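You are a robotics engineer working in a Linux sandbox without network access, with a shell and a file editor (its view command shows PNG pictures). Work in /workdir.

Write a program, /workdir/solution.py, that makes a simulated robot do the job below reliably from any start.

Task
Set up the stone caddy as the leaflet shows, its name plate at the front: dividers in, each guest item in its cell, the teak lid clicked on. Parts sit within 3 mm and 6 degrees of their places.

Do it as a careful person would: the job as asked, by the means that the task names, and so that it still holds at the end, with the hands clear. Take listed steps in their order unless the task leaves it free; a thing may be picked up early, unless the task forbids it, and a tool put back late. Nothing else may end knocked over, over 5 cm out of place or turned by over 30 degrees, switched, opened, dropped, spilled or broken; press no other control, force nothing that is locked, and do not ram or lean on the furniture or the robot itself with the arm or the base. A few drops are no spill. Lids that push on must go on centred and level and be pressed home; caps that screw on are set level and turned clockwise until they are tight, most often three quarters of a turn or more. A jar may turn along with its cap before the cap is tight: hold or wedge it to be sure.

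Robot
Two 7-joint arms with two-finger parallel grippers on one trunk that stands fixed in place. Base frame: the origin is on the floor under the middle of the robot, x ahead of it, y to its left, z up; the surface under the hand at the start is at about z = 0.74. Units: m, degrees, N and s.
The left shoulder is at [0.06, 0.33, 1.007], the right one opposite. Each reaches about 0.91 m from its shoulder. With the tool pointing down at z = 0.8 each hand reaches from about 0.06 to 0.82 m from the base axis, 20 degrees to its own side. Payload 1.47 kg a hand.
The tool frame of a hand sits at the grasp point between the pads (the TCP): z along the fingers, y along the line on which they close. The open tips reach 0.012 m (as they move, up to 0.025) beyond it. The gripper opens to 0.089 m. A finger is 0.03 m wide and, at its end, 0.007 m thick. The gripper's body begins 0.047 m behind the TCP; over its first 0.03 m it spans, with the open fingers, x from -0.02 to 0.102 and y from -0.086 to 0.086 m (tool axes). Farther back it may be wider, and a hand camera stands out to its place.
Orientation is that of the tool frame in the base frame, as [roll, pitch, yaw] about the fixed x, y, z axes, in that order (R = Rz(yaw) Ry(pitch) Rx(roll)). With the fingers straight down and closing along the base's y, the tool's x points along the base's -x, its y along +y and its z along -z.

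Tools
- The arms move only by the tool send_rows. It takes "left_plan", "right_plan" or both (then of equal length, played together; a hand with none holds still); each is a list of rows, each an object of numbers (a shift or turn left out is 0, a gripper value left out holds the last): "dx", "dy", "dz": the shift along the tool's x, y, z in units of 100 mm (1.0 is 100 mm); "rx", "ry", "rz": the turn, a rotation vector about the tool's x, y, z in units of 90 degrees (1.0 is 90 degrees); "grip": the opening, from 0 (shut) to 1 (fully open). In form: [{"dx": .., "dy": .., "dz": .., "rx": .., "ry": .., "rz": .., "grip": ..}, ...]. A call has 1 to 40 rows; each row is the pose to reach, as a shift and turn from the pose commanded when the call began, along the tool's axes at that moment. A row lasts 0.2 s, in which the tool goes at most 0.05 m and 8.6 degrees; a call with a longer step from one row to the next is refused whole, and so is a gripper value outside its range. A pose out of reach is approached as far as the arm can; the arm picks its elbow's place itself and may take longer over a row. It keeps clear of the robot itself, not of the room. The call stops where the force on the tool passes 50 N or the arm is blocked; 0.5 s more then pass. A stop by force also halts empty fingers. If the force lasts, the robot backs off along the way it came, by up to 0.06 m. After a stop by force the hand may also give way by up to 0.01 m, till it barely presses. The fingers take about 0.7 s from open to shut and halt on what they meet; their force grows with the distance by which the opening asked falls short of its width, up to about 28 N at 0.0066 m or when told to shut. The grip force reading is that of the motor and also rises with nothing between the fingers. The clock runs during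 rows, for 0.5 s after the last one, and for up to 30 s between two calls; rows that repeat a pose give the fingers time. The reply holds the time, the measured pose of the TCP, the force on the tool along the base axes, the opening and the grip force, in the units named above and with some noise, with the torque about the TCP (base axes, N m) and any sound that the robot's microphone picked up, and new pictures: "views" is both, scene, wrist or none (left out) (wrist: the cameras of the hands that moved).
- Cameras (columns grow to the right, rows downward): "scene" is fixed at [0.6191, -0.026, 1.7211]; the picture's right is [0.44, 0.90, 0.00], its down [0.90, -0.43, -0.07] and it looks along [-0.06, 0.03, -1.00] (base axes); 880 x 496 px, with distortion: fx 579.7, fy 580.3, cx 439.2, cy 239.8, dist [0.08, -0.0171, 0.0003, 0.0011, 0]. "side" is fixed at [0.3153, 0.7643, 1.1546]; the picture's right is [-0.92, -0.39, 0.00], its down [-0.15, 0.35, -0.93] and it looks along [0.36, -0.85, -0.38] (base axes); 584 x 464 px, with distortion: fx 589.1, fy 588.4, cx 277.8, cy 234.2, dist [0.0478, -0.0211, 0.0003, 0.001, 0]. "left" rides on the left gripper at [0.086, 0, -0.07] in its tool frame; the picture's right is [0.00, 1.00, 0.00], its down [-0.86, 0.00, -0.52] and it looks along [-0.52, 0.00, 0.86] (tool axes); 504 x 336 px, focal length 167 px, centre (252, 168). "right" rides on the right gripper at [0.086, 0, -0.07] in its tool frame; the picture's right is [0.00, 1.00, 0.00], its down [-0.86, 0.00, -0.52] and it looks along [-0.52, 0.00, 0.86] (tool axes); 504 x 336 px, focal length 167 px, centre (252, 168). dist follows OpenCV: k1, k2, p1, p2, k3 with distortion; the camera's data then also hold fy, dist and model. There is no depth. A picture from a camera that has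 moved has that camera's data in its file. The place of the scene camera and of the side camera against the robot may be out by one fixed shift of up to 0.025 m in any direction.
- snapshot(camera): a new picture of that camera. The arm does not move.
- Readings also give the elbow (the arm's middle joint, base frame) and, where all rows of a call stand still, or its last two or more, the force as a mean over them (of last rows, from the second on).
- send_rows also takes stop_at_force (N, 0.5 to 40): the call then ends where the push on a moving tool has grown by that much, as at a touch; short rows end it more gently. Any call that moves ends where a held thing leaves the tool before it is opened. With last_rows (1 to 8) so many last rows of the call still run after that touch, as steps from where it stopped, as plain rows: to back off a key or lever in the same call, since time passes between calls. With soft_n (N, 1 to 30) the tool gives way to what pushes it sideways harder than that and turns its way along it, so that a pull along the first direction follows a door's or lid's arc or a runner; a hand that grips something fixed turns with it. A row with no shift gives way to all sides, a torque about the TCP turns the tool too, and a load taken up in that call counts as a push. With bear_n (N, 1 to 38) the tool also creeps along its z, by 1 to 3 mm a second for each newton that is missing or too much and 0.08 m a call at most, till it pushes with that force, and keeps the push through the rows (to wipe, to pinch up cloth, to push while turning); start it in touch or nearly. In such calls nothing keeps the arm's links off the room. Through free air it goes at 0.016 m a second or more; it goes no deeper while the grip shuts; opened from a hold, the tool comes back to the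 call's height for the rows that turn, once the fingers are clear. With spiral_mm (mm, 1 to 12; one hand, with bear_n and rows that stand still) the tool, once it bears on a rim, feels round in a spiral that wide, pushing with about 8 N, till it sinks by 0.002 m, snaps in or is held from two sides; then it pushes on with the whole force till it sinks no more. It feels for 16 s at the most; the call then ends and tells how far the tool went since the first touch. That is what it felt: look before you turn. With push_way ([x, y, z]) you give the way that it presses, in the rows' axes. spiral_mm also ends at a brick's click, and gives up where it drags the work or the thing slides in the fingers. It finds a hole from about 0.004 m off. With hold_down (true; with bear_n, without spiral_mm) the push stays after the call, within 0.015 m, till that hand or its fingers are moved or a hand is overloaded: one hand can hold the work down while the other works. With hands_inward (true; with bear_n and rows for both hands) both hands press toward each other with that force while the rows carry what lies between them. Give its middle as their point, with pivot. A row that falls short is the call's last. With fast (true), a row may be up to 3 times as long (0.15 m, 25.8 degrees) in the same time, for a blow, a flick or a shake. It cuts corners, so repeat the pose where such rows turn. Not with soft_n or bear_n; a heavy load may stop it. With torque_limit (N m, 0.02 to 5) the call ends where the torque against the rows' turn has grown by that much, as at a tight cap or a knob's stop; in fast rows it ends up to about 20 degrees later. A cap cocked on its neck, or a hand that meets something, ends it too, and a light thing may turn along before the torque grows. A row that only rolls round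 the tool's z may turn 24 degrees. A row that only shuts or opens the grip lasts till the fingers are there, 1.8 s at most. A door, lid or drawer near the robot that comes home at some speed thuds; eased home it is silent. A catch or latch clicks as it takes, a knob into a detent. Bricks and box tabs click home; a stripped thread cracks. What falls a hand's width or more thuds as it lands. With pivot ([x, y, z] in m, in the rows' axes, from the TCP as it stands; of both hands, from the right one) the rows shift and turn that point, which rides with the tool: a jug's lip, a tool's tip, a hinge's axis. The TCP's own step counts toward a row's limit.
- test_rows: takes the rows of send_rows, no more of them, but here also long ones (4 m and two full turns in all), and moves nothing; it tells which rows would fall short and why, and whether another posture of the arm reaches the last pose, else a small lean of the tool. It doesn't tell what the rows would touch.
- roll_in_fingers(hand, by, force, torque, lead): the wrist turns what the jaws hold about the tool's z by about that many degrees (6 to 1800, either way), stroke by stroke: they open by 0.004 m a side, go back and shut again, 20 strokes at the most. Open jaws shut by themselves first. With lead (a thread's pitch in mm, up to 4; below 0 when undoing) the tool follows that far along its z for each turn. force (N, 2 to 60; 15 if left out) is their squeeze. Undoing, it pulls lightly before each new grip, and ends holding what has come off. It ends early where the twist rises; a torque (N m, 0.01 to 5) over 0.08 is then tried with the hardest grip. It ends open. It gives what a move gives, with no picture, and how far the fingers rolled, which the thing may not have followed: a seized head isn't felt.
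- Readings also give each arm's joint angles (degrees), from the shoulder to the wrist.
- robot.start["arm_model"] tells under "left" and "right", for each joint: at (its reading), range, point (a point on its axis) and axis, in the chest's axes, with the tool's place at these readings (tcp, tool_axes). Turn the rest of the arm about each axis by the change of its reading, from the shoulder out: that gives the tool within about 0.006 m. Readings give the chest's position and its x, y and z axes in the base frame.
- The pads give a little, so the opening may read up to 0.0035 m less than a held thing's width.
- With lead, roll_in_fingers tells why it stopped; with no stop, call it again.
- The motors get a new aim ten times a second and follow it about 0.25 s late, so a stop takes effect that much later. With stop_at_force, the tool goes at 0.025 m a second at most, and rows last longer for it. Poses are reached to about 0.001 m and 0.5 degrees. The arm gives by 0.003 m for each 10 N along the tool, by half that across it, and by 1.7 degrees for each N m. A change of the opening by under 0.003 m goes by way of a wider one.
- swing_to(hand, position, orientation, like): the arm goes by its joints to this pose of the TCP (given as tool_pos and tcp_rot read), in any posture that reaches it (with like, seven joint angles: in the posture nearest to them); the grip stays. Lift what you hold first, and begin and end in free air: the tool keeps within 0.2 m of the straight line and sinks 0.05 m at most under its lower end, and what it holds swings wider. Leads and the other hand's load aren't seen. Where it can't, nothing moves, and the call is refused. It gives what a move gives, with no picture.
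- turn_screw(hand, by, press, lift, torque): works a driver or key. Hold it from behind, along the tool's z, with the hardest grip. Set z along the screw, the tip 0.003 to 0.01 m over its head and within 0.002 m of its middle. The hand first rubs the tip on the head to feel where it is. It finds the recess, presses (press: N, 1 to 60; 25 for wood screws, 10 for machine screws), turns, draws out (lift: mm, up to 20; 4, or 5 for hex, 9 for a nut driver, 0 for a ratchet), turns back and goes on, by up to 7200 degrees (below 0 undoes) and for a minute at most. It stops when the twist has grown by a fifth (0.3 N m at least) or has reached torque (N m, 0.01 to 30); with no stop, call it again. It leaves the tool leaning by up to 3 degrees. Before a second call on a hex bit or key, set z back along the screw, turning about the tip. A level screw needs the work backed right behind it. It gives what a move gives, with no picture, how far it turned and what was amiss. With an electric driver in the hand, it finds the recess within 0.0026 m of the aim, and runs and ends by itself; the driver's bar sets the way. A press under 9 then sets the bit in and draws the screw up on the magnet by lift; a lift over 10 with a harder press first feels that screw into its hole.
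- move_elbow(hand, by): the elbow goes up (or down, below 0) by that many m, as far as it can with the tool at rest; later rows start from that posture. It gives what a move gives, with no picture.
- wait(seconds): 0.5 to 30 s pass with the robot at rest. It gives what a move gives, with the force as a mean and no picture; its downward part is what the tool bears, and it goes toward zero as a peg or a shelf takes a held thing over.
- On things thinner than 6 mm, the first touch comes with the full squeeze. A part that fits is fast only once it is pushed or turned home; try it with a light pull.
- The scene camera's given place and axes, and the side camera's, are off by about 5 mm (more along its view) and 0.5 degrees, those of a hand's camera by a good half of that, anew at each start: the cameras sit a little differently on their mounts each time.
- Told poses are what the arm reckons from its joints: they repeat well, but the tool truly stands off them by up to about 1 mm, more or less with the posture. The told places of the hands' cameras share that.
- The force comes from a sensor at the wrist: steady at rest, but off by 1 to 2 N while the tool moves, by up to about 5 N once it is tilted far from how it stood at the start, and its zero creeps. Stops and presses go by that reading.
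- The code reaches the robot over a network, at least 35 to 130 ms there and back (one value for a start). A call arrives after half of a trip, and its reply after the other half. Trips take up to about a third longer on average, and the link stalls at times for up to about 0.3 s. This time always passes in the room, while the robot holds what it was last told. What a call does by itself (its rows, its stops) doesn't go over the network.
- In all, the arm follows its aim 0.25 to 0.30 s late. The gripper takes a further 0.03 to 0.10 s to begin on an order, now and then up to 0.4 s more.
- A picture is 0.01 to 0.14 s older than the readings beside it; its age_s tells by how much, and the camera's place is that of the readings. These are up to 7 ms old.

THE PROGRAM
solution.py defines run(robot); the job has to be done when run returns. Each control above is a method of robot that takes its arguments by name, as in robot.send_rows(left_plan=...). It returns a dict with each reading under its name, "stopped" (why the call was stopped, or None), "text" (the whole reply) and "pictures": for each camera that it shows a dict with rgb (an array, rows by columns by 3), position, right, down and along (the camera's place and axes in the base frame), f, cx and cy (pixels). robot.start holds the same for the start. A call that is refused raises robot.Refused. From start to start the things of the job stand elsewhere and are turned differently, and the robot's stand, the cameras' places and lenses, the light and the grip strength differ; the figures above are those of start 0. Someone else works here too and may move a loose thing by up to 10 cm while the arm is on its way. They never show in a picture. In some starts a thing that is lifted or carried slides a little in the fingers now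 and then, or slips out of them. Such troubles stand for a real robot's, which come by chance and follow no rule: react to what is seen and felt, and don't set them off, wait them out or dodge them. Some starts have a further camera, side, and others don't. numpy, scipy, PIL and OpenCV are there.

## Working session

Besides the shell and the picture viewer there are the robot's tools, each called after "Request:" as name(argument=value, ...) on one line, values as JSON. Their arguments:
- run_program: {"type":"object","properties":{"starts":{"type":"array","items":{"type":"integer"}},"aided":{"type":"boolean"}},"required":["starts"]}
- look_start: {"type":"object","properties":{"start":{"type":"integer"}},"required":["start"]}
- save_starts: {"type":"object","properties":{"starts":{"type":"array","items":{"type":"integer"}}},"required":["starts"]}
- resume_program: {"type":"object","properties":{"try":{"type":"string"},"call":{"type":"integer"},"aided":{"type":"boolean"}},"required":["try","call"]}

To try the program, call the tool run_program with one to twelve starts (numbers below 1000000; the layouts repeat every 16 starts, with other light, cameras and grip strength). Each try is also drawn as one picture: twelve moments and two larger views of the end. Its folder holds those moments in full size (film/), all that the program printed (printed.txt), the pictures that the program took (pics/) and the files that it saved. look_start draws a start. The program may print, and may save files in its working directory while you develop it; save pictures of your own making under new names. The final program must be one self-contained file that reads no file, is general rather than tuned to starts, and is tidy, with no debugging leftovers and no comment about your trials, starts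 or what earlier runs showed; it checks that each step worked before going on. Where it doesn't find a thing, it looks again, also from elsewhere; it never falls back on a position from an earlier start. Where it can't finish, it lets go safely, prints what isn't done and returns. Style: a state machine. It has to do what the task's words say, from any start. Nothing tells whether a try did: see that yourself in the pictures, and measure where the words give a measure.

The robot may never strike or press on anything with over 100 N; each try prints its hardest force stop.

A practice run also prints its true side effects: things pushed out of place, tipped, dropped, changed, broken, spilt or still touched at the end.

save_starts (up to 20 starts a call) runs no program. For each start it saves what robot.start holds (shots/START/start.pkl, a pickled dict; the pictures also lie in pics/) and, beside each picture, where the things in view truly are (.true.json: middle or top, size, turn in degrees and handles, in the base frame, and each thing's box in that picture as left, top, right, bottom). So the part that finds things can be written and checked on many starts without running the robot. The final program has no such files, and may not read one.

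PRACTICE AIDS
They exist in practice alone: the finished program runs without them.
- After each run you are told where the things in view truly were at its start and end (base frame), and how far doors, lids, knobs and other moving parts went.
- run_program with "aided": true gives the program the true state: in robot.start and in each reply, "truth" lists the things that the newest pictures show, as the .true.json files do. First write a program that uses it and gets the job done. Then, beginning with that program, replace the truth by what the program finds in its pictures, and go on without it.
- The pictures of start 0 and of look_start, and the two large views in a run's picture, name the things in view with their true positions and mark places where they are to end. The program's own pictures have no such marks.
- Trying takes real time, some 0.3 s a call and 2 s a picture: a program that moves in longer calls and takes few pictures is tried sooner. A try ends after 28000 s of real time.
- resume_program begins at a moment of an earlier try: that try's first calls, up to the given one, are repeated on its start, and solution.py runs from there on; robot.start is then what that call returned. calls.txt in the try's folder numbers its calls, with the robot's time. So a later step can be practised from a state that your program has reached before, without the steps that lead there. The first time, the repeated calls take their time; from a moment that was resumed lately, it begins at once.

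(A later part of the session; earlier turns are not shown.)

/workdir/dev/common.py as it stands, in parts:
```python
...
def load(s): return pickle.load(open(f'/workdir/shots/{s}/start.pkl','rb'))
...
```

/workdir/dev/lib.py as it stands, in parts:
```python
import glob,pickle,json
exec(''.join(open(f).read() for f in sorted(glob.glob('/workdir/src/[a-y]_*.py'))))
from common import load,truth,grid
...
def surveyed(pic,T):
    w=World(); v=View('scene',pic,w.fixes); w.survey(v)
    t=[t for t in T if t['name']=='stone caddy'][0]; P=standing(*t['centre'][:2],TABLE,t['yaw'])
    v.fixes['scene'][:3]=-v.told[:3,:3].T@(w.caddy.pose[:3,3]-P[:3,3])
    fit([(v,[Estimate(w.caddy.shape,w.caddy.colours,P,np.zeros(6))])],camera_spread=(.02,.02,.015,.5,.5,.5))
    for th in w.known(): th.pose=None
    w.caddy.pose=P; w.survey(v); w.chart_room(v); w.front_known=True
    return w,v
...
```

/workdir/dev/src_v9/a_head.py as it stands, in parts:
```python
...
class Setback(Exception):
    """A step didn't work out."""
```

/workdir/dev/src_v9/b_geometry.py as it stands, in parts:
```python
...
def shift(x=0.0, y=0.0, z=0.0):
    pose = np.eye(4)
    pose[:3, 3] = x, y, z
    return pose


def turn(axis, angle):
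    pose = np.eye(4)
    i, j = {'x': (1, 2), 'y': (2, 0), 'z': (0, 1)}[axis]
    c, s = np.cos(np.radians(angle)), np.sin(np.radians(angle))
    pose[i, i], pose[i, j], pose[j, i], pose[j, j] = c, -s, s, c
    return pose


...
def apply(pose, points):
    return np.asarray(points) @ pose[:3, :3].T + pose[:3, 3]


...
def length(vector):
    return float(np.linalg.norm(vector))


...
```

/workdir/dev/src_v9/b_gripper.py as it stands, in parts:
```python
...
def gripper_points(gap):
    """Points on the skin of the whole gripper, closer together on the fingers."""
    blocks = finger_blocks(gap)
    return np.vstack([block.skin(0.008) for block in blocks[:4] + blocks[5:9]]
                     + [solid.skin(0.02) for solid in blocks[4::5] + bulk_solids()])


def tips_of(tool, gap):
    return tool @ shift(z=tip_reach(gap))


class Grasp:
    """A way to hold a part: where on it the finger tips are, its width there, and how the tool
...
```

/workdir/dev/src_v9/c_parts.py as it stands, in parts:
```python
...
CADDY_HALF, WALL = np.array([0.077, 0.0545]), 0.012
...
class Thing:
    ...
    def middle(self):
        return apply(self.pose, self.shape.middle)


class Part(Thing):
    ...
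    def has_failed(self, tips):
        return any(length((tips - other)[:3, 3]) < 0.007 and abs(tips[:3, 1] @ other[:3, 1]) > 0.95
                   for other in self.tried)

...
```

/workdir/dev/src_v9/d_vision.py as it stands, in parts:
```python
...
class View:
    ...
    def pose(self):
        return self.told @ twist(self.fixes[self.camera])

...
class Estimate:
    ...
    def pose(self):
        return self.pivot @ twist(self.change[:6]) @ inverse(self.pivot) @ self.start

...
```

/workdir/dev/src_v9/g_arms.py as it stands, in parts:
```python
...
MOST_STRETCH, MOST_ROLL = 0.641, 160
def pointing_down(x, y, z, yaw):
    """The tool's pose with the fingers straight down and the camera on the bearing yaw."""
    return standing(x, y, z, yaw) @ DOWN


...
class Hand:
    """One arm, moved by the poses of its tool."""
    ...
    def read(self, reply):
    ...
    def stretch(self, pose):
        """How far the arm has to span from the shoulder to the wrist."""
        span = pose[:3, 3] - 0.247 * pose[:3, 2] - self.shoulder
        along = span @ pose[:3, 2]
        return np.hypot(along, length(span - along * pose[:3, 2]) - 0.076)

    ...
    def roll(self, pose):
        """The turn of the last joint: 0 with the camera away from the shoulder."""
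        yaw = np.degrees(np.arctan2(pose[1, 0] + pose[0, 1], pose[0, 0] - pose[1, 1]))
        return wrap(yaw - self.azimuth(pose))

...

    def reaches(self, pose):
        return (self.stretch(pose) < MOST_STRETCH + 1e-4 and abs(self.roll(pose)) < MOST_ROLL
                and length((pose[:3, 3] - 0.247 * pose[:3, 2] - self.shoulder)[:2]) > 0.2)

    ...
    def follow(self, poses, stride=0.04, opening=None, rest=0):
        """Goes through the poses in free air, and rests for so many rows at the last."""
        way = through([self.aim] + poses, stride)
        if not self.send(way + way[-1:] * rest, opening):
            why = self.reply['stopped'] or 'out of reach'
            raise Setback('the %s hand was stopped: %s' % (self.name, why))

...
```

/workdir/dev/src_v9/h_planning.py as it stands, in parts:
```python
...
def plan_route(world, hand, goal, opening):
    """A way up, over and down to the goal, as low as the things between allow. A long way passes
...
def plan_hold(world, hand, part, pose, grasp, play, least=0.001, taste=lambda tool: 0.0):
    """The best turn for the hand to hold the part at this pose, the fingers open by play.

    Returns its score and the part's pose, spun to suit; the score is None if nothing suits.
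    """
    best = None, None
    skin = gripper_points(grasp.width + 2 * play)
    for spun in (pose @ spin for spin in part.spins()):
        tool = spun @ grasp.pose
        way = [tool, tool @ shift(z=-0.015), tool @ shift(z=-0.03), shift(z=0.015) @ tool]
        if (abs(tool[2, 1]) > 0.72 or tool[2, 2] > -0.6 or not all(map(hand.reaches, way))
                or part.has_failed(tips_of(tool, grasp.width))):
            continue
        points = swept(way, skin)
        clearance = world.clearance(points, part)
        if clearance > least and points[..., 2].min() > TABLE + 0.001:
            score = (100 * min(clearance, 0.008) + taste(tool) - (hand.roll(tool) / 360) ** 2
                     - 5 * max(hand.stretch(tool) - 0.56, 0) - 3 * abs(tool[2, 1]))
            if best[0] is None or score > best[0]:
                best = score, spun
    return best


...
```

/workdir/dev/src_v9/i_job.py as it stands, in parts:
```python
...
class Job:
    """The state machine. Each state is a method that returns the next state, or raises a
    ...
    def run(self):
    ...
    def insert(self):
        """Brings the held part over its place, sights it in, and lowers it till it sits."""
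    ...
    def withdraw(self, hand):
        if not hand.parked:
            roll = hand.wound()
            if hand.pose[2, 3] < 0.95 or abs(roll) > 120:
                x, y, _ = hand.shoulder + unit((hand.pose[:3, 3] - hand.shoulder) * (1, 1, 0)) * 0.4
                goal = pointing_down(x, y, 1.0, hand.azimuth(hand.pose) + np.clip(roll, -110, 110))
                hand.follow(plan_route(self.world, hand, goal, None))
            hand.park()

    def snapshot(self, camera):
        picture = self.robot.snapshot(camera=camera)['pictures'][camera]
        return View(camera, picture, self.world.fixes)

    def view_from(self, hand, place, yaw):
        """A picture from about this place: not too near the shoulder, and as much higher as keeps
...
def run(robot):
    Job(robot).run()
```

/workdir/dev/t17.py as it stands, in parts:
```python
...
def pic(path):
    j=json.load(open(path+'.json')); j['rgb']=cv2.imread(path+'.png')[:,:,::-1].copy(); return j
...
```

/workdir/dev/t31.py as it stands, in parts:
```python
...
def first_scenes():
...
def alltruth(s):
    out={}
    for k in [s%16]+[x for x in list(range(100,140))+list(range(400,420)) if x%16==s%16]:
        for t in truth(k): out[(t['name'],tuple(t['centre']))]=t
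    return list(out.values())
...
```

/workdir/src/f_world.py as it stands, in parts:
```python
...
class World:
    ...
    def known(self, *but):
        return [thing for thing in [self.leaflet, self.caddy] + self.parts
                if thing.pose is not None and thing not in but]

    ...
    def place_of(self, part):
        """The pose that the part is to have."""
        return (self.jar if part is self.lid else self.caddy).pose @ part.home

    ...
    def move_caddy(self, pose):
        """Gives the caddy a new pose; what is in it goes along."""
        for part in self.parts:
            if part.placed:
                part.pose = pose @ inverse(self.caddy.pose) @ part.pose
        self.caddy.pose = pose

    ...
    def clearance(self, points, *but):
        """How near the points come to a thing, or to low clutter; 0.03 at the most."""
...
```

Request:
run_program(starts=[310,311,312,313,314,315,316,317,318,319,320,321])

```text
start 310: the program ran to its end; ended at 790 s after 356 calls; force stops 0; side effects: none; picture: runs/049_start310/film.png
truly, at the start (base frame, m): stone caddy middle [0.616, 0.014, 0.76], turned -91.0 degrees; long divider middle [0.611, 0.224, 0.766], turned -85.0 degrees; short divider middle [0.656, 0.228, 0.766], turned -85.0 degrees; short divider middle [0.701, 0.232, 0.766], turned -85.0 degrees; guest shampoo bottle middle [0.518, 0.202, 0.786], turned 144.0 degrees; guest body lotion bottle middle [0.561, -0.192, 0.786], turned 78.0 degrees; guest shower gel bottle middle [0.762, -0.015, 0.786], turned -137.0 degrees; bath salts box middle [0.443, 0.038, 0.769], turned 80.0 degrees; shower cap box middle [0.557, -0.118, 0.769], turned -167.0 degrees; cotton jar middle [0.698, -0.29, 0.766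], turned 173.0 degrees; teak lid middle [0.5, -0.038, 0.747], turned 136.0 degrees
truly, at the end (base frame, m): stone caddy middle [0.561, 0.017, 0.76], turned -90.0 degrees; long divider middle [0.561, 0.017, 0.774], turned -90.0 degrees; short divider middle [0.561, 0.04, 0.774], turned 0.0 degrees; short divider middle [0.562, -0.005, 0.774], turned -1.0 degrees; guest shampoo bottle middle [0.584, 0.062, 0.8], turned -156.0 degrees; guest body lotion bottle middle [0.584, 0.017, 0.8], turned 122.0 degrees; guest shower gel bottle middle [0.583, -0.027, 0.8], turned 132.0 degrees; bath salts box middle [0.539, 0.062, 0.783], turned -90.0 degrees; shower cap box middle [0.538, -0.027, 0.783], turned 0.0 degrees; cotton jar middle [0.539, 0.018, 0.78], turned -10.0 degrees; teak lid middle [0.539, 0.018, 0.807], turned -39.0 degrees
The caddy is set up.

start 311: the program ran to its end; ended at 735 s after 337 calls; force stops 0; side effects: none; picture: runs/049_start311/film.png
truly, at the start (base frame, m): stone caddy middle [0.586, 0.118, 0.76], turned 176.0 degrees; long divider middle [0.681, 0.294, 0.766], turned -100.0 degrees; short divider middle [0.725, 0.286, 0.766], turned -100.0 degrees; short divider middle [0.769, 0.278, 0.766], turned -100.0 degrees; guest shampoo bottle middle [0.721, 0.02, 0.786], turned -97.0 degrees; guest body lotion bottle middle [0.592, -0.175, 0.786], turned -20.0 degrees; guest shower gel bottle middle [0.614, -0.028, 0.786], turned 86.0 degrees; bath salts box middle [0.538, -0.049, 0.769], turned 4.0 degrees; shower cap box middle [0.556, -0.338, 0.769], turned 86.0 degrees; cotton jar middle [0.739, -0.141, 0.766], turned -68.0 degrees; teak lid middle [0.523, -0.183, 0.747], turned -91.0 degrees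; divider stand middle [0.725, 0.286, 0.748], turned -100.0 degrees
truly, at the end (base frame, m): stone caddy middle [0.518, 0.075, 0.76], turned -91.0 degrees; long divider middle [0.518, 0.075, 0.774], turned 89.0 degrees; short divider middle [0.519, 0.098, 0.774], turned 180.0 degrees; short divider middle [0.518, 0.053, 0.774], turned 180.0 degrees; guest shampoo bottle middle [0.542, 0.12, 0.8], turned -23.0 degrees; guest body lotion bottle middle [0.541, 0.075, 0.8], turned 24.0 degrees; guest shower gel bottle middle [0.541, 0.029, 0.8], turned -5.0 degrees; bath salts box middle [0.497, 0.119, 0.783], turned 89.0 degrees; shower cap box middle [0.494, 0.031, 0.783], turned -91.0 degrees; cotton jar middle [0.496, 0.076, 0.78], turned 98.0 degrees; teak lid middle [0.496, 0.076, 0.807], turned 73.0 degrees
The caddy is set up.

start 312: the program ran to its end; ended at 670 s after 313 calls; force stops 0; side effects: none; picture: runs/049_start312/film.png
truly, at the start (base frame, m): stone caddy middle [0.623, -0.084, 0.76], turned -94.0 degrees; long divider middle [0.501, 0.059, 0.766], turned -79.0 degrees; short divider middle [0.545, 0.068, 0.766], turned -79.0 degrees; short divider middle [0.589, 0.077, 0.766], turned -79.0 degrees; guest shampoo bottle middle [0.438, -0.255, 0.786], turned -177.0 degrees; guest body lotion bottle middle [0.626, -0.431, 0.786], turned -113.0 degrees; guest shower gel bottle middle [0.435, -0.323, 0.786], turned 58.0 degrees; bath salts box middle [0.701, -0.206, 0.769], turned -17.0 degrees; shower cap box middle [0.485, -0.068, 0.769], turned -149.0 degrees; cotton jar middle [0.8, -0.297, 0.766], turned 87.0 degrees; teak lid middle [0.528, -0.268, 0.747], turned 64.0 degrees; divider stand middle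 [0.545, 0.068, 0.748], turned -79.0 degrees
truly, at the end (base frame, m): stone caddy middle [0.601, -0.099, 0.76], turned -90.0 degrees; long divider middle [0.601, -0.099, 0.774], turned -90.0 degrees; short divider middle [0.6, -0.077, 0.774], turned -180.0 degrees; short divider middle [0.601, -0.121, 0.774], turned -180.0 degrees; guest shampoo bottle middle [0.623, -0.055, 0.8], turned -131.0 degrees; guest body lotion bottle middle [0.623, -0.098, 0.8], turned -38.0 degrees; guest shower gel bottle middle [0.624, -0.145, 0.8], turned -2.0 degrees; bath salts box middle [0.578, -0.055, 0.783], turned -180.0 degrees; shower cap box middle [0.579, -0.144, 0.783], turned -180.0 degrees; cotton jar middle [0.579, -0.099, 0.78], turned -107.0 degrees; teak lid middle [0.579, -0.099, 0.807], turned -131.0 degrees
The caddy is set up.

start 313: the program ran to its end; ended at 860 s after 384 calls; force stops 0; side effects: none; picture: runs/049_start313/film.png
truly, at the start (base frame, m): stone caddy middle [0.766, 0.102, 0.76], turned -87.0 degrees; long divider middle [0.636, 0.308, 0.766], turned -59.0 degrees; short divider middle [0.675, 0.331, 0.766], turned -59.0 degrees; short divider middle [0.713, 0.354, 0.766], turned -59.0 degrees; guest shampoo bottle middle [0.63, -0.134, 0.786], turned 165.0 degrees; guest body lotion bottle middle [0.75, -0.172, 0.786], turned -58.0 degrees; guest shower gel bottle middle [0.493, -0.074, 0.786], turned 172.0 degrees; bath salts box middle [0.508, -0.185, 0.769], turned 57.0 degrees; shower cap box middle [0.622, 0.08, 0.769], turned 73.0 degrees; cotton jar middle [0.645, -0.306, 0.766], turned 17.0 degrees; teak lid middle [0.531, 0.069, 0.747], turned -177.0 degrees; divider stand middle [0.675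, 0.331, 0.748], turned -59.0 degrees
truly, at the end (base frame, m): stone caddy middle [0.539, 0.062, 0.76], turned -90.0 degrees; long divider middle [0.539, 0.062, 0.774], turned -90.0 degrees; short divider middle [0.539, 0.084, 0.774], turned 0.0 degrees; short divider middle [0.54, 0.039, 0.774], turned 0.0 degrees; guest shampoo bottle middle [0.561, 0.107, 0.8], turned -150.0 degrees; guest body lotion bottle middle [0.562, 0.062, 0.8], turned -14.0 degrees; guest shower gel bottle middle [0.562, 0.017, 0.8], turned 82.0 degrees; bath salts box middle [0.517, 0.107, 0.783], turned 180.0 degrees; shower cap box middle [0.517, 0.018, 0.783], turned -90.0 degrees; cotton jar middle [0.517, 0.062, 0.78], turned -165.0 degrees; teak lid middle [0.517, 0.062, 0.807], turned 28.0 degrees
The caddy is set up.

start 314: the program ran to its end; ended at 883 s after 400 calls; force stops 0; side effects: none; picture: runs/049_start314/film.png
truly, at the start (base frame, m): stone caddy middle [0.602, 0.014, 0.76], turned -75.0 degrees; long divider middle [0.572, 0.182, 0.766], turned -63.0 degrees; short divider middle [0.612, 0.203, 0.766], turned -63.0 degrees; short divider middle [0.652, 0.223, 0.766], turned -63.0 degrees; guest shampoo bottle middle [0.722, 0.015, 0.786], turned 179.0 degrees; guest body lotion bottle middle [0.778, -0.262, 0.786], turned 36.0 degrees; guest shower gel bottle middle [0.669, -0.317, 0.786], turned -153.0 degrees; bath salts box middle [0.758, -0.128, 0.769], turned 32.0 degrees; shower cap box middle [0.488, 0.007, 0.769], turned 72.0 degrees; cotton jar middle [0.635, -0.135, 0.766], turned 173.0 degrees; teak lid middle [0.507, -0.162, 0.747], turned -35.0 degrees; divider stand middle [0.612, 0.203, 0.748], turned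 -63.0 degrees
truly, at the end (base frame, m): stone caddy middle [0.56, 0.019, 0.76], turned -90.0 degrees; long divider middle [0.56, 0.02, 0.774], turned -91.0 degrees; short divider middle [0.56, 0.042, 0.774], turned -1.0 degrees; short divider middle [0.559, -0.003, 0.774], turned 0.0 degrees; guest shampoo bottle middle [0.582, 0.064, 0.8], turned -106.0 degrees; guest body lotion bottle middle [0.583, 0.02, 0.8], turned 95.0 degrees; guest shower gel bottle middle [0.582, -0.026, 0.8], turned 146.0 degrees; bath salts box middle [0.538, 0.065, 0.783], turned 179.0 degrees; shower cap box middle [0.538, -0.026, 0.783], turned -90.0 degrees; cotton jar middle [0.538, 0.02, 0.78], turned -23.0 degrees; teak lid middle [0.538, 0.02, 0.807], turned 130.0 degrees
The caddy is set up.

start 315: the program ran to its end; ended at 937 s after 411 calls; force stops 0; side effects: none; picture: runs/049_start315/film.png
truly, at the start (base frame, m): stone caddy middle [0.761, 0.189, 0.76], turned 99.0 degrees; long divider middle [0.593, 0.378, 0.766], turned -61.0 degrees; short divider middle [0.632, 0.4, 0.766], turned -61.0 degrees; short divider middle [0.671, 0.422, 0.766], turned -61.0 degrees; guest shampoo bottle middle [0.582, 0.124, 0.786], turned 174.0 degrees; guest body lotion bottle middle [0.725, 0.025, 0.786], turned -52.0 degrees; guest shower gel bottle middle [0.497, -0.178, 0.786], turned -95.0 degrees; bath salts box middle [0.597, 0.264, 0.769], turned -164.0 degrees; shower cap box middle [0.458, 0.088, 0.769], turned 39.0 degrees; cotton jar middle [0.796, 0.06, 0.766], turned -97.0 degrees; teak lid middle [0.534, -0.058, 0.747], turned -76.0 degrees
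truly, at the end (base frame, m): stone caddy middle [0.679, 0.197, 0.76], turned -91.0 degrees; long divider middle [0.679, 0.197, 0.774], turned -91.0 degrees; short divider middle [0.68, 0.219, 0.774], turned -2.0 degrees; short divider middle [0.678, 0.174, 0.774], turned -1.0 degrees; guest shampoo bottle middle [0.703, 0.242, 0.8], turned -127.0 degrees; guest body lotion bottle middle [0.702, 0.196, 0.8], turned -84.0 degrees; guest shower gel bottle middle [0.701, 0.151, 0.8], turned -108.0 degrees; bath salts box middle [0.658, 0.242, 0.783], turned 179.0 degrees; shower cap box middle [0.655, 0.152, 0.783], turned 88.0 degrees; cotton jar middle [0.658, 0.197, 0.78], turned -60.0 degrees; teak lid middle [0.658, 0.197, 0.807], turned -32.0 degrees; divider stand middle [0.631, 0.399, 0.748], turned -61.0 degrees
Setback: the left hand was stopped: stopped in row 14 (left hand): the held thing left the tool; the commanded pose is now the measured one
The caddy is set up.

start 316: the program ran to its end; ended at 1011 s after 464 calls; force stops 0; side effects: none; picture: runs/049_start316/film.png
truly, at the start (base frame, m): stone caddy middle [0.596, 0.085, 0.76], turned -179.0 degrees; long divider middle [0.505, 0.273, 0.766], turned -74.0 degrees; short divider middle [0.548, 0.286, 0.766], turned -74.0 degrees; short divider middle [0.591, 0.298, 0.766], turned -74.0 degrees; guest shampoo bottle middle [0.501, -0.023, 0.786], turned -33.0 degrees; guest body lotion bottle middle [0.732, 0.016, 0.786], turned 23.0 degrees; guest shower gel bottle middle [0.756, -0.337, 0.786], turned 64.0 degrees; bath salts box middle [0.727, -0.082, 0.769], turned 4.0 degrees; shower cap box middle [0.706, -0.179, 0.769], turned -162.0 degrees; cotton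 jar middle [0.6, -0.067, 0.766], turned 133.0 degrees; teak lid middle [0.424, 0.009, 0.747], turned 147.0 degrees; divider stand middle [0.548, 0.286, 0.748], turned -74.0 degrees; leaflet middle [0.892, 0.173, 0.873], turned -93.0 degrees
truly, at the end (base frame, m): stone caddy middle [0.54, 0.056, 0.76], turned -91.0 degrees; long divider middle [0.54, 0.057, 0.774], turned -91.0 degrees; short divider middle [0.54, 0.079, 0.774], turned 180.0 degrees; short divider middle [0.539, 0.034, 0.774], turned 0.0 degrees; guest shampoo bottle middle [0.564, 0.101, 0.8], turned -5.0 degrees; guest body lotion bottle middle [0.562, 0.055, 0.8], turned -7.0 degrees; guest shower gel bottle middle [0.562, 0.012, 0.8], turned 2.0 degrees; bath salts box middle [0.519, 0.102, 0.783], turned 179.0 degrees; shower cap box middle [0.516, 0.012, 0.783], turned 0.0 degrees; cotton jar middle [0.517, 0.056, 0.78], turned -78.0 degrees; teak lid middle [0.517, 0.056, 0.807], turned 11.0 degrees; divider stand middle [0.547, 0.285, 0.748], turned -74.0 degrees
Setback: the first short divider does not go home
Setback: the first short divider does not go home
Setback: it found no way there; nothing moved
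The caddy is set up.

start 317: the program ran to its end; ended at 768 s after 349 calls; force stops 0; side effects: none; picture: runs/049_start317/film.png
truly, at the start (base frame, m): stone caddy middle [0.682, 0.035, 0.76], turned 71.0 degrees; long divider middle [0.567, 0.262, 0.766], turned -68.0 degrees; short divider middle [0.609, 0.279, 0.766], turned -68.0 degrees; short divider middle [0.651, 0.296, 0.766], turned -68.0 degrees; guest shampoo bottle middle [0.496, 0.039, 0.786], turned 170.0 degrees; guest body lotion bottle middle [0.486, -0.152, 0.786], turned -101.0 degrees; guest shower gel bottle middle [0.717, -0.233, 0.786], turned -175.0 degrees; bath salts box middle [0.493, -0.059, 0.769], turned 66.0 degrees; shower cap box middle [0.605, -0.173, 0.769], turned -88.0 degrees; cotton jar middle [0.727, -0.309, 0.766], turned -105.0 degrees; teak lid middle [0.556, -0.116, 0.747], turned 5.0 degrees; divider stand middle [0.609, 0.279, 0.748], turned -68.0 degrees
truly, at the end (base frame, m): stone caddy middle [0.522, 0.08, 0.76], turned -89.0 degrees; long divider middle [0.522, 0.08, 0.774], turned -89.0 degrees; short divider middle [0.522, 0.102, 0.774], turned 1.0 degrees; short divider middle [0.522, 0.057, 0.774], turned 1.0 degrees; guest shampoo bottle middle [0.544, 0.125, 0.8], turned -110.0 degrees; guest body lotion bottle middle [0.545, 0.08, 0.8], turned -69.0 degrees; guest shower gel bottle middle [0.547, 0.035, 0.8], turned 110.0 degrees; bath salts box middle [0.499, 0.124, 0.783], turned -179.0 degrees; shower cap box middle [0.501, 0.034, 0.783], turned 91.0 degrees; cotton jar middle [0.5, 0.079, 0.78], turned 78.0 degrees; teak lid middle [0.5, 0.079, 0.807], turned 157.0 degrees; divider stand middle [0.609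, 0.279, 0.748], turned -68.0 degrees
The caddy is set up.

start 318: the program ran to its end; ended at 931 s after 395 calls; force stops 0; side effects: none; picture: runs/049_start318/film.png
truly, at the start (base frame, m): stone caddy middle [0.642, 0.043, 0.76], turned 59.0 degrees; long divider middle [0.6, 0.313, 0.766], turned -127.0 degrees; short divider middle [0.636, 0.286, 0.766], turned -127.0 degrees; short divider middle [0.672, 0.259, 0.766], turned -127.0 degrees; guest shampoo bottle middle [0.767, 0.037, 0.786], turned 105.0 degrees; guest body lotion bottle middle [0.53, -0.219, 0.786], turned 81.0 degrees; guest shower gel bottle middle [0.63, -0.28, 0.786], turned -60.0 degrees; bath salts box middle [0.649, -0.199, 0.769], turned 109.0 degrees; shower cap box middle [0.473, -0.244, 0.769], turned -170.0 degrees; cotton jar middle [0.508, 0.075, 0.766], turned 150.0 degrees; teak lid middle [0.638, -0.095, 0.747], turned -8.0 degrees
truly, at the end (base frame, m): stone caddy middle [0.558, 0.017, 0.76], turned -89.0 degrees; long divider middle [0.558, 0.017, 0.774], turned 91.0 degrees; short divider middle [0.559, -0.005, 0.774], turned -179.0 degrees; short divider middle [0.558, 0.039, 0.774], turned -179.0 degrees; guest shampoo bottle middle [0.58, 0.063, 0.8], turned -179.0 degrees; guest body lotion bottle middle [0.581, 0.018, 0.8], turned 127.0 degrees; guest shower gel bottle middle [0.581, -0.027, 0.8], turned -120.0 degrees; bath salts box middle [0.535, 0.062, 0.783], turned -89.0 degrees; shower cap box middle [0.536, -0.028, 0.783], turned 1.0 degrees; cotton jar middle [0.535, 0.017, 0.78], turned -2.0 degrees; teak lid middle [0.535, 0.017, 0.807], turned -172.0 degrees
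Setback: the cotton jar is not where it was
The caddy is set up.

start 319: the program ran to its end; ended at 694 s after 327 calls; force stops 0; side effects: none; picture: runs/049_start319/film.png
truly, at the start (base frame, m): stone caddy middle [0.674, 0.043, 0.76], turned -170.0 degrees; long divider middle [0.629, 0.233, 0.766], turned -106.0 degrees; short divider middle [0.672, 0.22, 0.766], turned -106.0 degrees; short divider middle [0.715, 0.207, 0.766], turned -106.0 degrees; guest shampoo bottle middle [0.564, -0.235, 0.786], turned -76.0 degrees; guest body lotion bottle middle [0.514, -0.126, 0.786], turned 34.0 degrees; guest shower gel bottle middle [0.644, -0.351, 0.786], turned -171.0 degrees; bath salts box middle [0.43, -0.051, 0.769], turned 128.0 degrees; shower cap box middle [0.72, -0.227, 0.769], turned 164.0 degrees; cotton jar middle [0.416, -0.196, 0.766], turned 18.0 degrees; teak lid middle [0.632, -0.149, 0.747], turned -105.0 degrees
truly, at the end (base frame, m): stone caddy middle [0.561, 0.017, 0.76], turned -91.0 degrees; long divider middle [0.562, 0.017, 0.774], turned 89.0 degrees; short divider middle [0.562, 0.039, 0.774], turned 179.0 degrees; short divider middle [0.562, -0.005, 0.774], turned 180.0 degrees; guest shampoo bottle middle [0.585, 0.062, 0.8], turned -31.0 degrees; guest body lotion bottle middle [0.584, 0.017, 0.8], turned 64.0 degrees; guest shower gel bottle middle [0.584, -0.029, 0.8], turned 128.0 degrees; bath salts box middle [0.54, 0.062, 0.783], turned -91.0 degrees; shower cap box middle [0.54, -0.028, 0.783], turned 0.0 degrees; cotton jar middle [0.539, 0.017, 0.78], turned -176.0 degrees; teak lid middle [0.539, 0.017, 0.807], turned 60.0 degrees
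The caddy is set up.

start 320: the program ran to its end; ended at 819 s after 361 calls; force stops 0; side effects: none; picture: runs/049_start320/film.png
truly, at the start (base frame, m): stone caddy middle [0.625, 0.125, 0.76], turned -39.0 degrees; long divider middle [0.543, 0.318, 0.766], turned -86.0 degrees; short divider middle [0.587, 0.321, 0.766], turned -86.0 degrees; short divider middle [0.632, 0.325, 0.766], turned -86.0 degrees; guest shampoo bottle middle [0.452, 0.104, 0.786], turned -179.0 degrees; guest body lotion bottle middle [0.439, -0.028, 0.786], turned -90.0 degrees; guest shower gel bottle middle [0.673, -0.151, 0.786], turned 167.0 degrees; bath salts box middle [0.778, -0.168, 0.769], turned -146.0 degrees; shower cap box middle [0.627, -0.283, 0.769], turned 92.0 degrees; cotton jar middle [0.595, -0.037, 0.766], turned -38.0 degrees; teak lid middle [0.521, -0.047, 0.747], turned 37.0 degrees; divider stand middle [0.587, 0.321, 0.748], turned -86.0 degrees
truly, at the end (base frame, m): stone caddy middle [0.522, 0.08, 0.76], turned -89.0 degrees; long divider middle [0.522, 0.08, 0.774], turned -89.0 degrees; short divider middle [0.522, 0.102, 0.774], turned 1.0 degrees; short divider middle [0.522, 0.057, 0.774], turned 1.0 degrees; guest shampoo bottle middle [0.544, 0.125, 0.8], turned -108.0 degrees; guest body lotion bottle middle [0.545, 0.08, 0.8], turned -75.0 degrees; guest shower gel bottle middle [0.546, 0.035, 0.8], turned 92.0 degrees; bath salts box middle [0.499, 0.124, 0.783], turned 0.0 degrees; shower cap box middle [0.5, 0.035, 0.783], turned -90.0 degrees; cotton jar middle [0.5, 0.08, 0.78], turned 112.0 degrees; teak lid middle [0.5, 0.08, 0.807], turned -82.0 degrees; divider stand middle [0.586, 0.321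, 0.748], turned -86.0 degrees
The caddy is set up.

start 321: the program ran to its end; ended at 697 s after 322 calls; force stops 0; side effects: none; picture: runs/049_start321/film.png
truly, at the start (base frame, m): stone caddy middle [0.608, -0.014, 0.76], turned -96.0 degrees; long divider middle [0.486, 0.222, 0.766], turned -116.0 degrees; short divider middle [0.527, 0.203, 0.766], turned -116.0 degrees; short divider middle [0.567, 0.183, 0.766], turned -116.0 degrees; guest shampoo bottle middle [0.585, -0.168, 0.786], turned -139.0 degrees; guest body lotion bottle middle [0.366, -0.262, 0.786], turned -23.0 degrees; guest shower gel bottle middle [0.419, -0.195, 0.786], turned 147.0 degrees; bath salts box middle [0.386, 0.002, 0.769], turned 8.0 degrees; shower cap box middle [0.501, -0.15, 0.769], turned 14.0 degrees; cotton jar middle [0.481, -0.397, 0.766], turned 5.0 degrees; teak lid middle [0.498, -0.232, 0.747], turned -60.0 degrees; divider stand middle [0.527, 0.203, 0.748], turned -116.0 degrees; leaflet middle [0.867, -0.097, 0.873], turned -96.0 degrees
truly, at the end (base frame, m): stone caddy middle [0.56, -0.02, 0.76], turned -90.0 degrees; long divider middle [0.56, -0.02, 0.774], turned 90.0 degrees; short divider middle [0.56, -0.043, 0.774], turned -180.0 degrees; short divider middle [0.561, 0.002, 0.774], turned 180.0 degrees; guest shampoo bottle middle [0.583, 0.026, 0.8], turned -94.0 degrees; guest body lotion bottle middle [0.584, -0.02, 0.8], turned 22.0 degrees; guest shower gel bottle middle [0.583, -0.065, 0.8], turned 72.0 degrees; bath salts box middle [0.538, 0.025, 0.783], turned -90.0 degrees; shower cap box middle [0.537, -0.064, 0.783], turned -180.0 degrees; cotton jar middle [0.538, -0.02, 0.78], turned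 -161.0 degrees; teak lid middle [0.538, -0.02, 0.807], turned 104.0 degrees; divider stand middle [0.526, 0.203, 0.748], turned -117.0 degrees
The caddy is set up.
```

```bash
cd /workdir && cat > dev/t32.py <<'EOF'
import numpy as np
# caddy x y yaw | long, short, short (x y yaw) | shampoo lotion gel (x y) | salts cap (x y yaw) | jar lid (x y)
D={310:"561 17 -90 561 17 -90 561 40 0 562 -5 -1 584 62 584 17 583 -27 539 62 -90 538 -27 0 539 18 539 18",
311:"518 75 -91 518 75 89 519 98 180 518 53 180 542 120 541 75 541 29 497 119 89 494 31 -91 496 76 496 76",
312:"601 -99 -90 601 -99 -90 600 -77 -180 601 -121 -180 623 -55 623 -98 624 -145 578 -55 -180 579 -144 -180 579 -99 579 -99",
313:"539 62 -90 539 62 -90 539 84 0 540 39 0 561 107 562 62 562 17 517 107 180 517 18 -90 517 62 517 62",
314:"560 19 -90 560 20 -91 560 42 -1 559 -3 0 582 64 583 20 582 -26 538 65 179 538 -26 -90 538 20 538 20",
315:"679 197 -91 679 197 -91 680 219 -2 678 174 -1 703 242 702 196 701 151 658 242 179 655 152 88 658 197 658 197",
316:"540 56 -91 540 57 -91 540 79 180 539 34 0 564 101 562 55 562 12 519 102 179 516 12 0 517 56 517 56",
317:"522 80 -89 522 80 -89 522 102 1 522 57 1 544 125 545 80 547 35 499 124 -179 501 34 91 500 79 500 79",
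318:"558 17 -89 558 17 91 559 -5 -179 558 39 -179 580 63 581 18 581 -27 535 62 -89 536 -28 1 535 17 535 17",
319:"561 17 -91 562 17 89 562 39 179 562 -5 180 585 62 584 17 584 -29 540 62 -91 540 -28 0 539 17 539 17",
320:"522 80 -89 522 80 -89 522 102 1 522 57 1 544 125 545 80 546 35 499 124 0 500 35 -90 500 80 500 80",
321:"560 -20 -90 560 -20 90 560 -43 -180 561 2 180 583 26 584 -20 583 -65 538 25 -90 537 -64 -180 538 -20 538 -20"}
for s,t in D.items():
    v=list(map(float,t.split())); c=np.array(v[:2]); a=np.radians(v[2]+90); R=np.array([[np.cos(a),np.sin(a)],[-np.sin(a),np.cos(a)]])
    i=3; errs=[]; ang=[]
    for home,n in (((0,0),3),(None,3),(None,3),((22.5,45),2),((22.5,0),2),((22.5,-45),2),((-22.5,45),3),((-22.5,-45),3),((-22.5,0),2),((-22.5,0),2)):
        p=R@(np.array(v[i:i+2])-c); home=home or (0,22.5*np.sign(p[1]))
        errs.append(np.linalg.norm(p-home))
        if n==3: ang.append(abs((v[i+2]-v[2]+45)%90-45))
        i+=n
    print(s,'worst %.1f mm, %.0f deg'%(max(errs),max(ang)))
EOF
python dev/t32.py; grep -n "swing_to\|snapshot" runs/049_start316/calls.txt | sed -n 1,40p | tr '\n' ';'
```

```text
310 worst 1.1 mm, 1 deg
311 worst 1.6 mm, 1 deg
312 worst 1.1 mm, 0 deg
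313 worst 1.1 mm, 0 deg
314 worst 1.1 mm, 1 deg
315 worst 1.5 mm, 1 deg
316 worst 1.4 mm, 1 deg
317 worst 1.8 mm, 0 deg
318 worst 0.8 mm, 0 deg
319 worst 2.3 mm, 1 deg
320 worst 0.8 mm, 1 deg
321 worst 1.5 mm, 0 deg
2:2 7.1 s swing_to;4:4 14.6 s swing_to;5:5 14.7 s snapshot;12:12 44.4 s swing_to;13:13 44.5 s snapshot;38:38 116.7 s swing_to;39:39 116.9 s snapshot;50:50 142.9 s swing_to;51:51 143.1 s snapshot;89:89 238.4 s swing_to;90:90 238.6 s snapshot;161:161 357.3 s swing_to;162:162 357.5 s snapshot;172:172 391.0 s swing_to;204:204 465.8 s swing_to;205:205 465.9 s snapshot;234:234 524.5 s swing_to;235:235 524.6 s snapshot;259:259 576.1 s swing_to;260:260 576.2 s snapshot;277:277 618.1 s swing_to;278:278 618.2 s snapshot;301:301 670.3 s swing_to;302:302 670.4 s snapshot;327:327 724.8 s swing_to;328:328 725.0 s snapshot;345:345 765.1 s swing_to;346:346 765.2 s snapshot;370:370 821.6 s swing_to;371:371 821.7 s snapshot;395:395 877.9 s swing_to;396:396 878.1 s snapshot;424:424 940.4 s swing_to;425:425 940.5 s snapshot;462:462 1011.1 s swing_to;463:463 1011.2 s snapshot;
```

View /workdir/runs/049_start316/film.png

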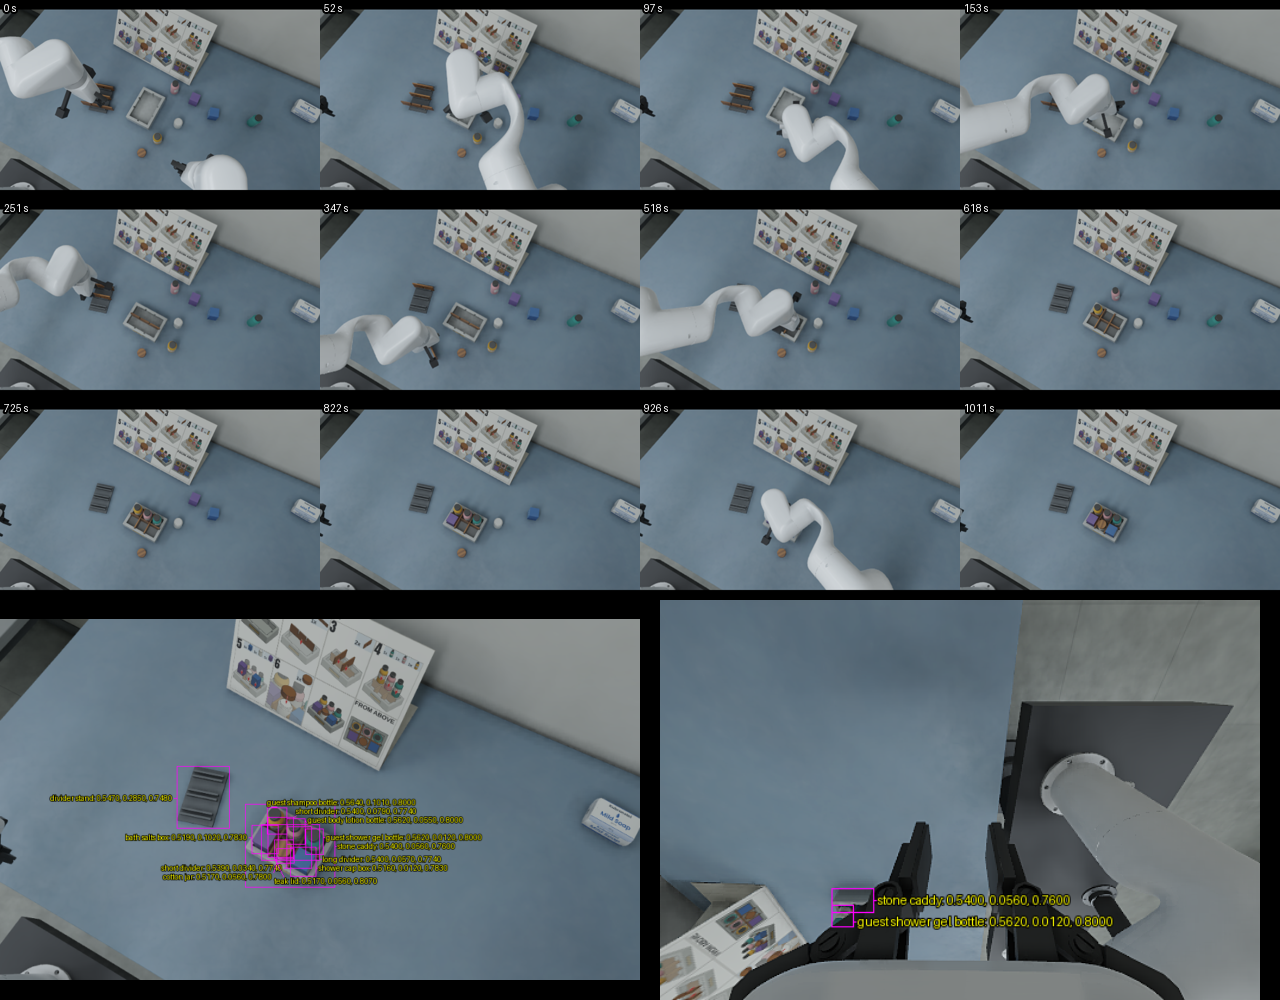

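```bash
cd /workdir && sed -n 150,176p runs/049_start316/calls.txt | tr '\n' ';'; echo; ls runs/049_start316/pics | grep png | sed -n 20,50p | tr '\n' ' '; grep -l "found no way" runs/*/printed.txt runs/*/log.txt 2>/dev/null; grep -h -B6 -A6 "found no way" runs/0[2-4]*/log.txt | cut -c1-170 | head -60
```

```text
150 333.9 s send_rows;151 335.2 s send_rows;152 336.4 s send_rows;153 337.9 s send_rows;154 338.8 s send_rows;155 343.5 s send_rows;156 345.9 s send_rows;157 347.5 s send_rows;158 348.6 s send_rows;159 350.0 s send_rows;160 353.3 s send_rows;161 357.3 s swing_to;162 357.5 s snapshot;163 363.1 s send_rows;164 367.7 s send_rows;165 369.6 s send_rows;166 370.6 s send_rows;167 375.3 s send_rows;168 376.4 s send_rows;169 381.2 s send_rows;170 382.2 s send_rows;171 388.9 s send_rows;172 391.0 s swing_to;173 396.1 s send_rows;174 398.8 s send_rows;175 399.9 s send_rows;176 403.6 s send_rows;
078_left.png 080_left.png 084_left.png 087_left.png 095_left.png 110_left.png 114_scene.png 117_left.png 121_left.png 130_left.png 157_left.png 193_scene.png 197_left.png 199_left.png 202_left.png 208_right.png 210_right.png 212_right.png 214_right.png 218_right.png 221_right.png 228_right.png 237_right.png 240_scene.png 243_left.png 246_left.png 255_left.png 269_left.png 272_scene.png 275_right.png 278_right.png runs/017_start0/printed.txt
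runs/049_start316/printed.txt
runs/017_start0/log.txt
```

```bash
cd /workdir && grep -B5 -A8 "found no way" runs/017_start0/log.txt | cut -c1-200 | head -60; cat runs/017_start0/printed.txt | head; cat runs/049_start316/pics/157_left.json; ls runs/049_start316/pics | grep scene.png | tr '\n' ' '; sed -n 200,206p runs/049_start316/calls.txt
```

```text
782 #87 lid 1.00 [1.57 -2.56 -7.27] [-4.22 0.16 16.22 0.30 0.11 0.05] 35.70
784 #88 lid 2.00 [1.87 -3.44 -7.46] [-4.94 0.48 17.91 0.26 0.14 0.04] 35.70
785 #89 lid 3.00 [1.95 -3.39 -7.46] [-4.52 -0.31 19.53 0.31 0.15 0.09] 35.70
786 #90   EXC Setback('the left hand was stopped: None')
786 #90 > survey teak lid left
790 #92   EXC Refused('it found no way there; nothing moved')
790 #92 > survey teak lid left
790 #93   EXC Refused('it found no way there; nothing moved')
790 #93 > survey teak lid left
790 #94   EXC Refused('it found no way there; nothing moved')
790 #94 > survey teak lid left
790 #95   EXC Refused('it found no way there; nothing moved')
790 #95 > survey teak lid left
790 #96   EXC Refused('it found no way there; nothing moved')
790 #96 > survey teak lid left
790 #97   EXC Refused('it found no way there; nothing moved')
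790 #97 > give_up teak lid left
790 #97 cpu 4.76
Setback: the left hand was stopped: None
Setback: it found no way there; nothing moved
Setback: it found no way there; nothing moved
Setback: it found no way there; nothing moved
Setback: it found no way there; nothing moved
Setback: it found no way there; nothing moved
Setback: it found no way there; nothing moved
Not done: teak lid
{"position": [0.6045, 0.0783, 0.9212], "right": [-0.0113, -0.9999, -0.0022], "down": [-0.8525, 0.0085, 0.5227], "along": [-0.5227, 0.0078, -0.8525], "f": 166.6, "cx": 252.0, "cy": 168.0, "age_s": 0.034}000_scene.png 007_scene.png 018_scene.png 053_scene.png 068_scene.png 114_scene.png 193_scene.png 240_scene.png 272_scene.png 298_scene.png 317_scene.png 342_scene.png 369_scene.png 388_scene.png 414_scene.png 440_scene.png 471_scene.png 510_scene.png 200 456.0 s send_rows
201 456.8 s send_rows
202 457.9 s send_rows
203 462.5 s send_rows
204 465.8 s swing_to
205 465.9 s snapshot
206 471.0 s send_rows
```

```bash
cd /workdir && cat > /tmp/p4.py <<'EOF'
def sub(f,a,b):
    p='/workdir/src/'+f; s=open(p).read(); assert s.count(a)==1,(f,a,s.count(a)); open(p,'w').write(s.replace(a,b))
sub('i_job.py','''                hand.follow(plan_route(self.world, hand, goal, None))
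            hand.park()
''','''                hand.follow(plan_route(self.world, hand, goal, None))
            try:
                hand.park()
            except self.robot.Refused:      # the arm finds no way from here; try from nearer by
                goal = pointing_down(0.38, 0.38 * hand.side, 1.0, 70 * hand.side)
                hand.follow(plan_route(self.world, hand, goal, None))
                hand.park()
''')
EOF
python /tmp/p4.py; cat > dev/t33.py <<'EOF'
import os; os.environ['OMP_NUM_THREADS']='1'; os.environ['OPENBLAS_NUM_THREADS']='1'
import sys,io,time,copy; sys.path.insert(0,'dev')
import lib
from t31 import *
lib.log=lambda *a:None
class Rob:
    start=load(0)
    class Refused(Exception): pass
NOTES=[]
def send(self,poses,opening=None,**o):
    self.parked=False
    worst=max(self.stretch(p) for p in poses)
    if worst>MOST_STRETCH+0.006: NOTES.append('stretch %.3f'%worst)
    self.aim=self.pose=poses[-1]
    if opening is not None: self.gap=opening if opening>0 else WALL
    return True
def park(self):
    self.aim=self.pose=pointing_down(0.27,0.41*self.side,1.0,90*self.side); self.parked=True
Hand.send=send; Hand.park=park; Hand.look=lambda s,f:None; Hand.wound=lambda s:s.roll(s.aim)
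Grasp.holds=lambda s,g:True
class W(World):
    def jig(s,t,mm,deg=0.3):
        t.pose=shift(*RNG.normal(0,mm/1000,2))@t.pose@turn('z',RNG.normal(0,deg))
    def survey(s,v): pass
    def align_scene(s,v): pass
    def measure_caddy(s,v,c): s.move_caddy(shift(*RNG.normal(0,0.0007,2))@s.caddy.pose)
    def tell_apart(s,v,p): pass
    def refine(s,views,p):
        if len(views)==1:
            if p.rest!='racked': s.jig(p,2)
    def sight_in(s,v,h): pass
    def sits(s,v,p): p.pose=s.place_of(p); p.rest='upright'; return True
    def missing(s,v): return []
class J(Job):
    MOST_ATTEMPTS=5
    def snapshot(s,c): return None
    def press(s): return s.tick_off
    def drag(s): raise Setback('DRAG '+s.part.name)
    def lower(s,seat): s.hand.aim=s.hand.pose=seat; return True
    def pick_to_shift(s): NOTES.append('shift '+s.part.name); return Job.pick_to_shift(s)
    def slide(s):
        r=Job.slide(s); s.world.jig(s.world.caddy,2,0.7); return r
def trial(w0,seed):
    global RNG; RNG=np.random.default_rng(seed); del NOTES[:]
    j=J(Rob()); w=j.world=copy.deepcopy(w0); w.__class__=W
    off=shift(*RNG.normal(0,0.003,2))
    for t in w.known()+[w.stand]: t.pose=off@t.pose
    for h in j.hands: park(h)
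    if seed%2:
        t=[w.caddy,*w.parts[3:]][RNG.integers(8)]; was=t.pose
        for _ in range(50):
            t.pose=shift(*apply(turn('z',RNG.uniform(0,360)),(RNG.uniform(.04,.1),0,0)))@was@turn('z',RNG.uniform(-30,30))
            if w.clearance(apply(t.pose,t.shape.skin),t)>0.012 and min(h.stretch(pointing_down(*t.middle[:2],0.81,0)) for h in j.hands)<0.66: NOTES.append('MOVED %s %s'%(t.name,t.middle[:2].round(3))); break
        else: t.pose=was
    out=io.StringIO()
    with contextlib.redirect_stdout(out): j.run()
    return list(dict.fromkeys(out.getvalue().strip().split('\n'))),list(dict.fromkeys(NOTES))
def base(s,p):
    w,v=surveyed(pic(p),alltruth(s)); return w
if __name__=='__main__':
    t0=time.time(); FS=first_scenes(); k=int(sys.argv[1]); B={}
    for rep in range(int(sys.argv[3]),1000):
        for s in list(range(306,322))[k::2]:
            if s not in B: B[s]=base(s,FS[s])
            t=time.time(); o,n=trial(B[s],rep*1001+s*2)
            print(s,rep,'%.0fs'%(time.time()-t),o,n,flush=True)
            if time.time()-t0>float(sys.argv[2]): sys.exit()
EOF
(python dev/t33.py 0 300 0 > /tmp/s1.txt 2>&1 &
python dev/t33.py 1 300 0 > /tmp/s2.txt 2>&1; wait); cat /tmp/s1.txt /tmp/s2.txt | grep  "Setback\|stretch\|Error\|File" | cut -c1-330; cat /tmp/s1.txt /tmp/s2.txt | wc -l; head -3 /tmp/s1.txt
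```

```text
311 1 8s ['Setback: the right hand cannot take the cotton jar', 'The caddy is set up.'] ['MOVED teak lid [ 0.475 -0.202]', 'shift shampoo', 'shift cotton jar']
46
306 0 14s ['The caddy is set up.'] ['shift cotton jar', 'shift shampoo', 'shift bath salts']
308 0 8s ['The caddy is set up.'] ['shift cotton jar']
310 0 11s ['The caddy is set up.'] ['shift teak lid', 'shift shower gel']
```

```bash
cd /workdir && sed -i 's/^def park(self):/def park(self,sure=False):\n    if not sure and not self.parked and self.pose[0,3]>0.39 and RNG.random()<0.15: raise Rob.Refused("no way")/; s/for h in j.hands: park(h)/for h in j.hands: park(h,True)/; s/if seed%2:/if seed%4:/' dev/t33.py && (python dev/t33.py 0 420 10 > /tmp/s1.txt 2>&1 &
python dev/t33.py 1 420 10 > /tmp/s2.txt 2>&1; wait); cat /tmp/s1.txt /tmp/s2.txt | grep  "Setback\|stretch\|Error\|File" | cut -c1-330; cat /tmp/s1.txt /tmp/s2.txt | wc -l
```

```text
308 10 9s ['Setback: the right hand cannot take the shower gel', 'The caddy is set up.'] ['MOVED cotton jar [ 0.685 -0.03 ]', 'shift shower cap', 'shift shower gel']
308 13 9s ['Setback: the right hand cannot take the shower gel', 'The caddy is set up.'] ['MOVED body lotion [ 0.624 -0.102]', 'shift shower cap', 'shift shower gel', 'shift cotton jar']
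311 13 1s ['Setback: DRAG second short divider', 'Not done: second short divider, shampoo, body lotion, shower gel, bath salts, shower cap, cotton jar, teak lid'] ['MOVED shampoo [0.744 0.116]']
73
```

```bash
cd /workdir && python - <<'EOF'
import sys; sys.path.insert(0,'dev')
from lib import *
m=load(0)['arm_model']['left']; J=m['joints'] if 'joints' in m else m
J=[j for j in (J if isinstance(J,list) else J.values()) if isinstance(j,dict) and 'axis' in j]
def meet(a,b):
    p,u,q,v=map(np.array,(a['point'],a['axis'],b['point'],b['axis'])); s=np.linalg.lstsq(np.c_[u,-v],q-p,rcond=None)[0]; return p+u*s[0]
S,Wr=meet(J[0],J[1]),meet(J[4],J[5]); p,u=np.array(J[3]['point']),np.array(J[3]['axis'])
d=lambda x:length(np.cross(x-p,u)); print('full span',d(S)+d(Wr),'elbow range',J[3]['range'])
EOF
cat > /tmp/p5.py <<'EOF'
def sub(f,a,b):
    p='/workdir/src/'+f; s=open(p).read(); assert s.count(a)==1,(f,a,s.count(a)); open(p,'w').write(s.replace(a,b))
sub('g_arms.py','''    def reaches(self, pose):
        return (self.stretch(pose) < MOST_STRETCH + 1e-4 and abs(self.roll(pose)) < MOST_ROLL
''','''    def reaches(self, pose, slack=1e-4):
        return (self.stretch(pose) < MOST_STRETCH + slack and abs(self.roll(pose)) < MOST_ROLL
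''')
sub('h_planning.py','''    skin = gripper_points(grasp.width + 2 * play)
    for spun in''','''    skin = gripper_points(grasp.width + 2 * play)
    slack = 0.007 if part.rest == 'racked' else 1e-4    # the stand can't be brought nearer
    for spun in''')
sub('h_planning.py','''        if (abs(tool[2, 1]) > 0.72 or tool[2, 2] > -0.6 or not all(map(hand.reaches, way))
                or part.has_failed(tips_of(tool, grasp.width))):
''','''        if (abs(tool[2, 1]) > 0.72 or tool[2, 2] > -0.6
                or not all(hand.reaches(stage, slack) for stage in way)
                or part.has_failed(tips_of(tool, grasp.width))):
''')
EOF
python /tmp/p5.py; sed 's/list(range(306,322))\[k::2\]/[311] if k else [308,315,313,311]/' dev/t33.py > dev/t34.py
(python dev/t34.py 0 110 30 > /tmp/s1.txt 2>&1 &
python dev/t34.py 1 110 13 > /tmp/s2.txt 2>&1; wait); cat /tmp/s1.txt /tmp/s2.txt | grep  "Setback\|stretch\|Error\|File" | cut -c1-330; cat /tmp/s1.txt /tmp/s2.txt | wc -l; head -1 /tmp/s2.txt
```

```text
311 21 6s ['Setback: the right hand cannot take the cotton jar', 'The caddy is set up.'] ['MOVED shower gel [0.634 0.013]', 'shift shampoo', 'shift cotton jar']
26
311 13 8s ['The caddy is set up.'] ['MOVED shampoo [0.744 0.116]', 'shift shampoo', 'shift cotton jar']
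Traceback (most recent call last):
  File "<stdin>", line 7, in <module>
IndexError: list index out of range
```

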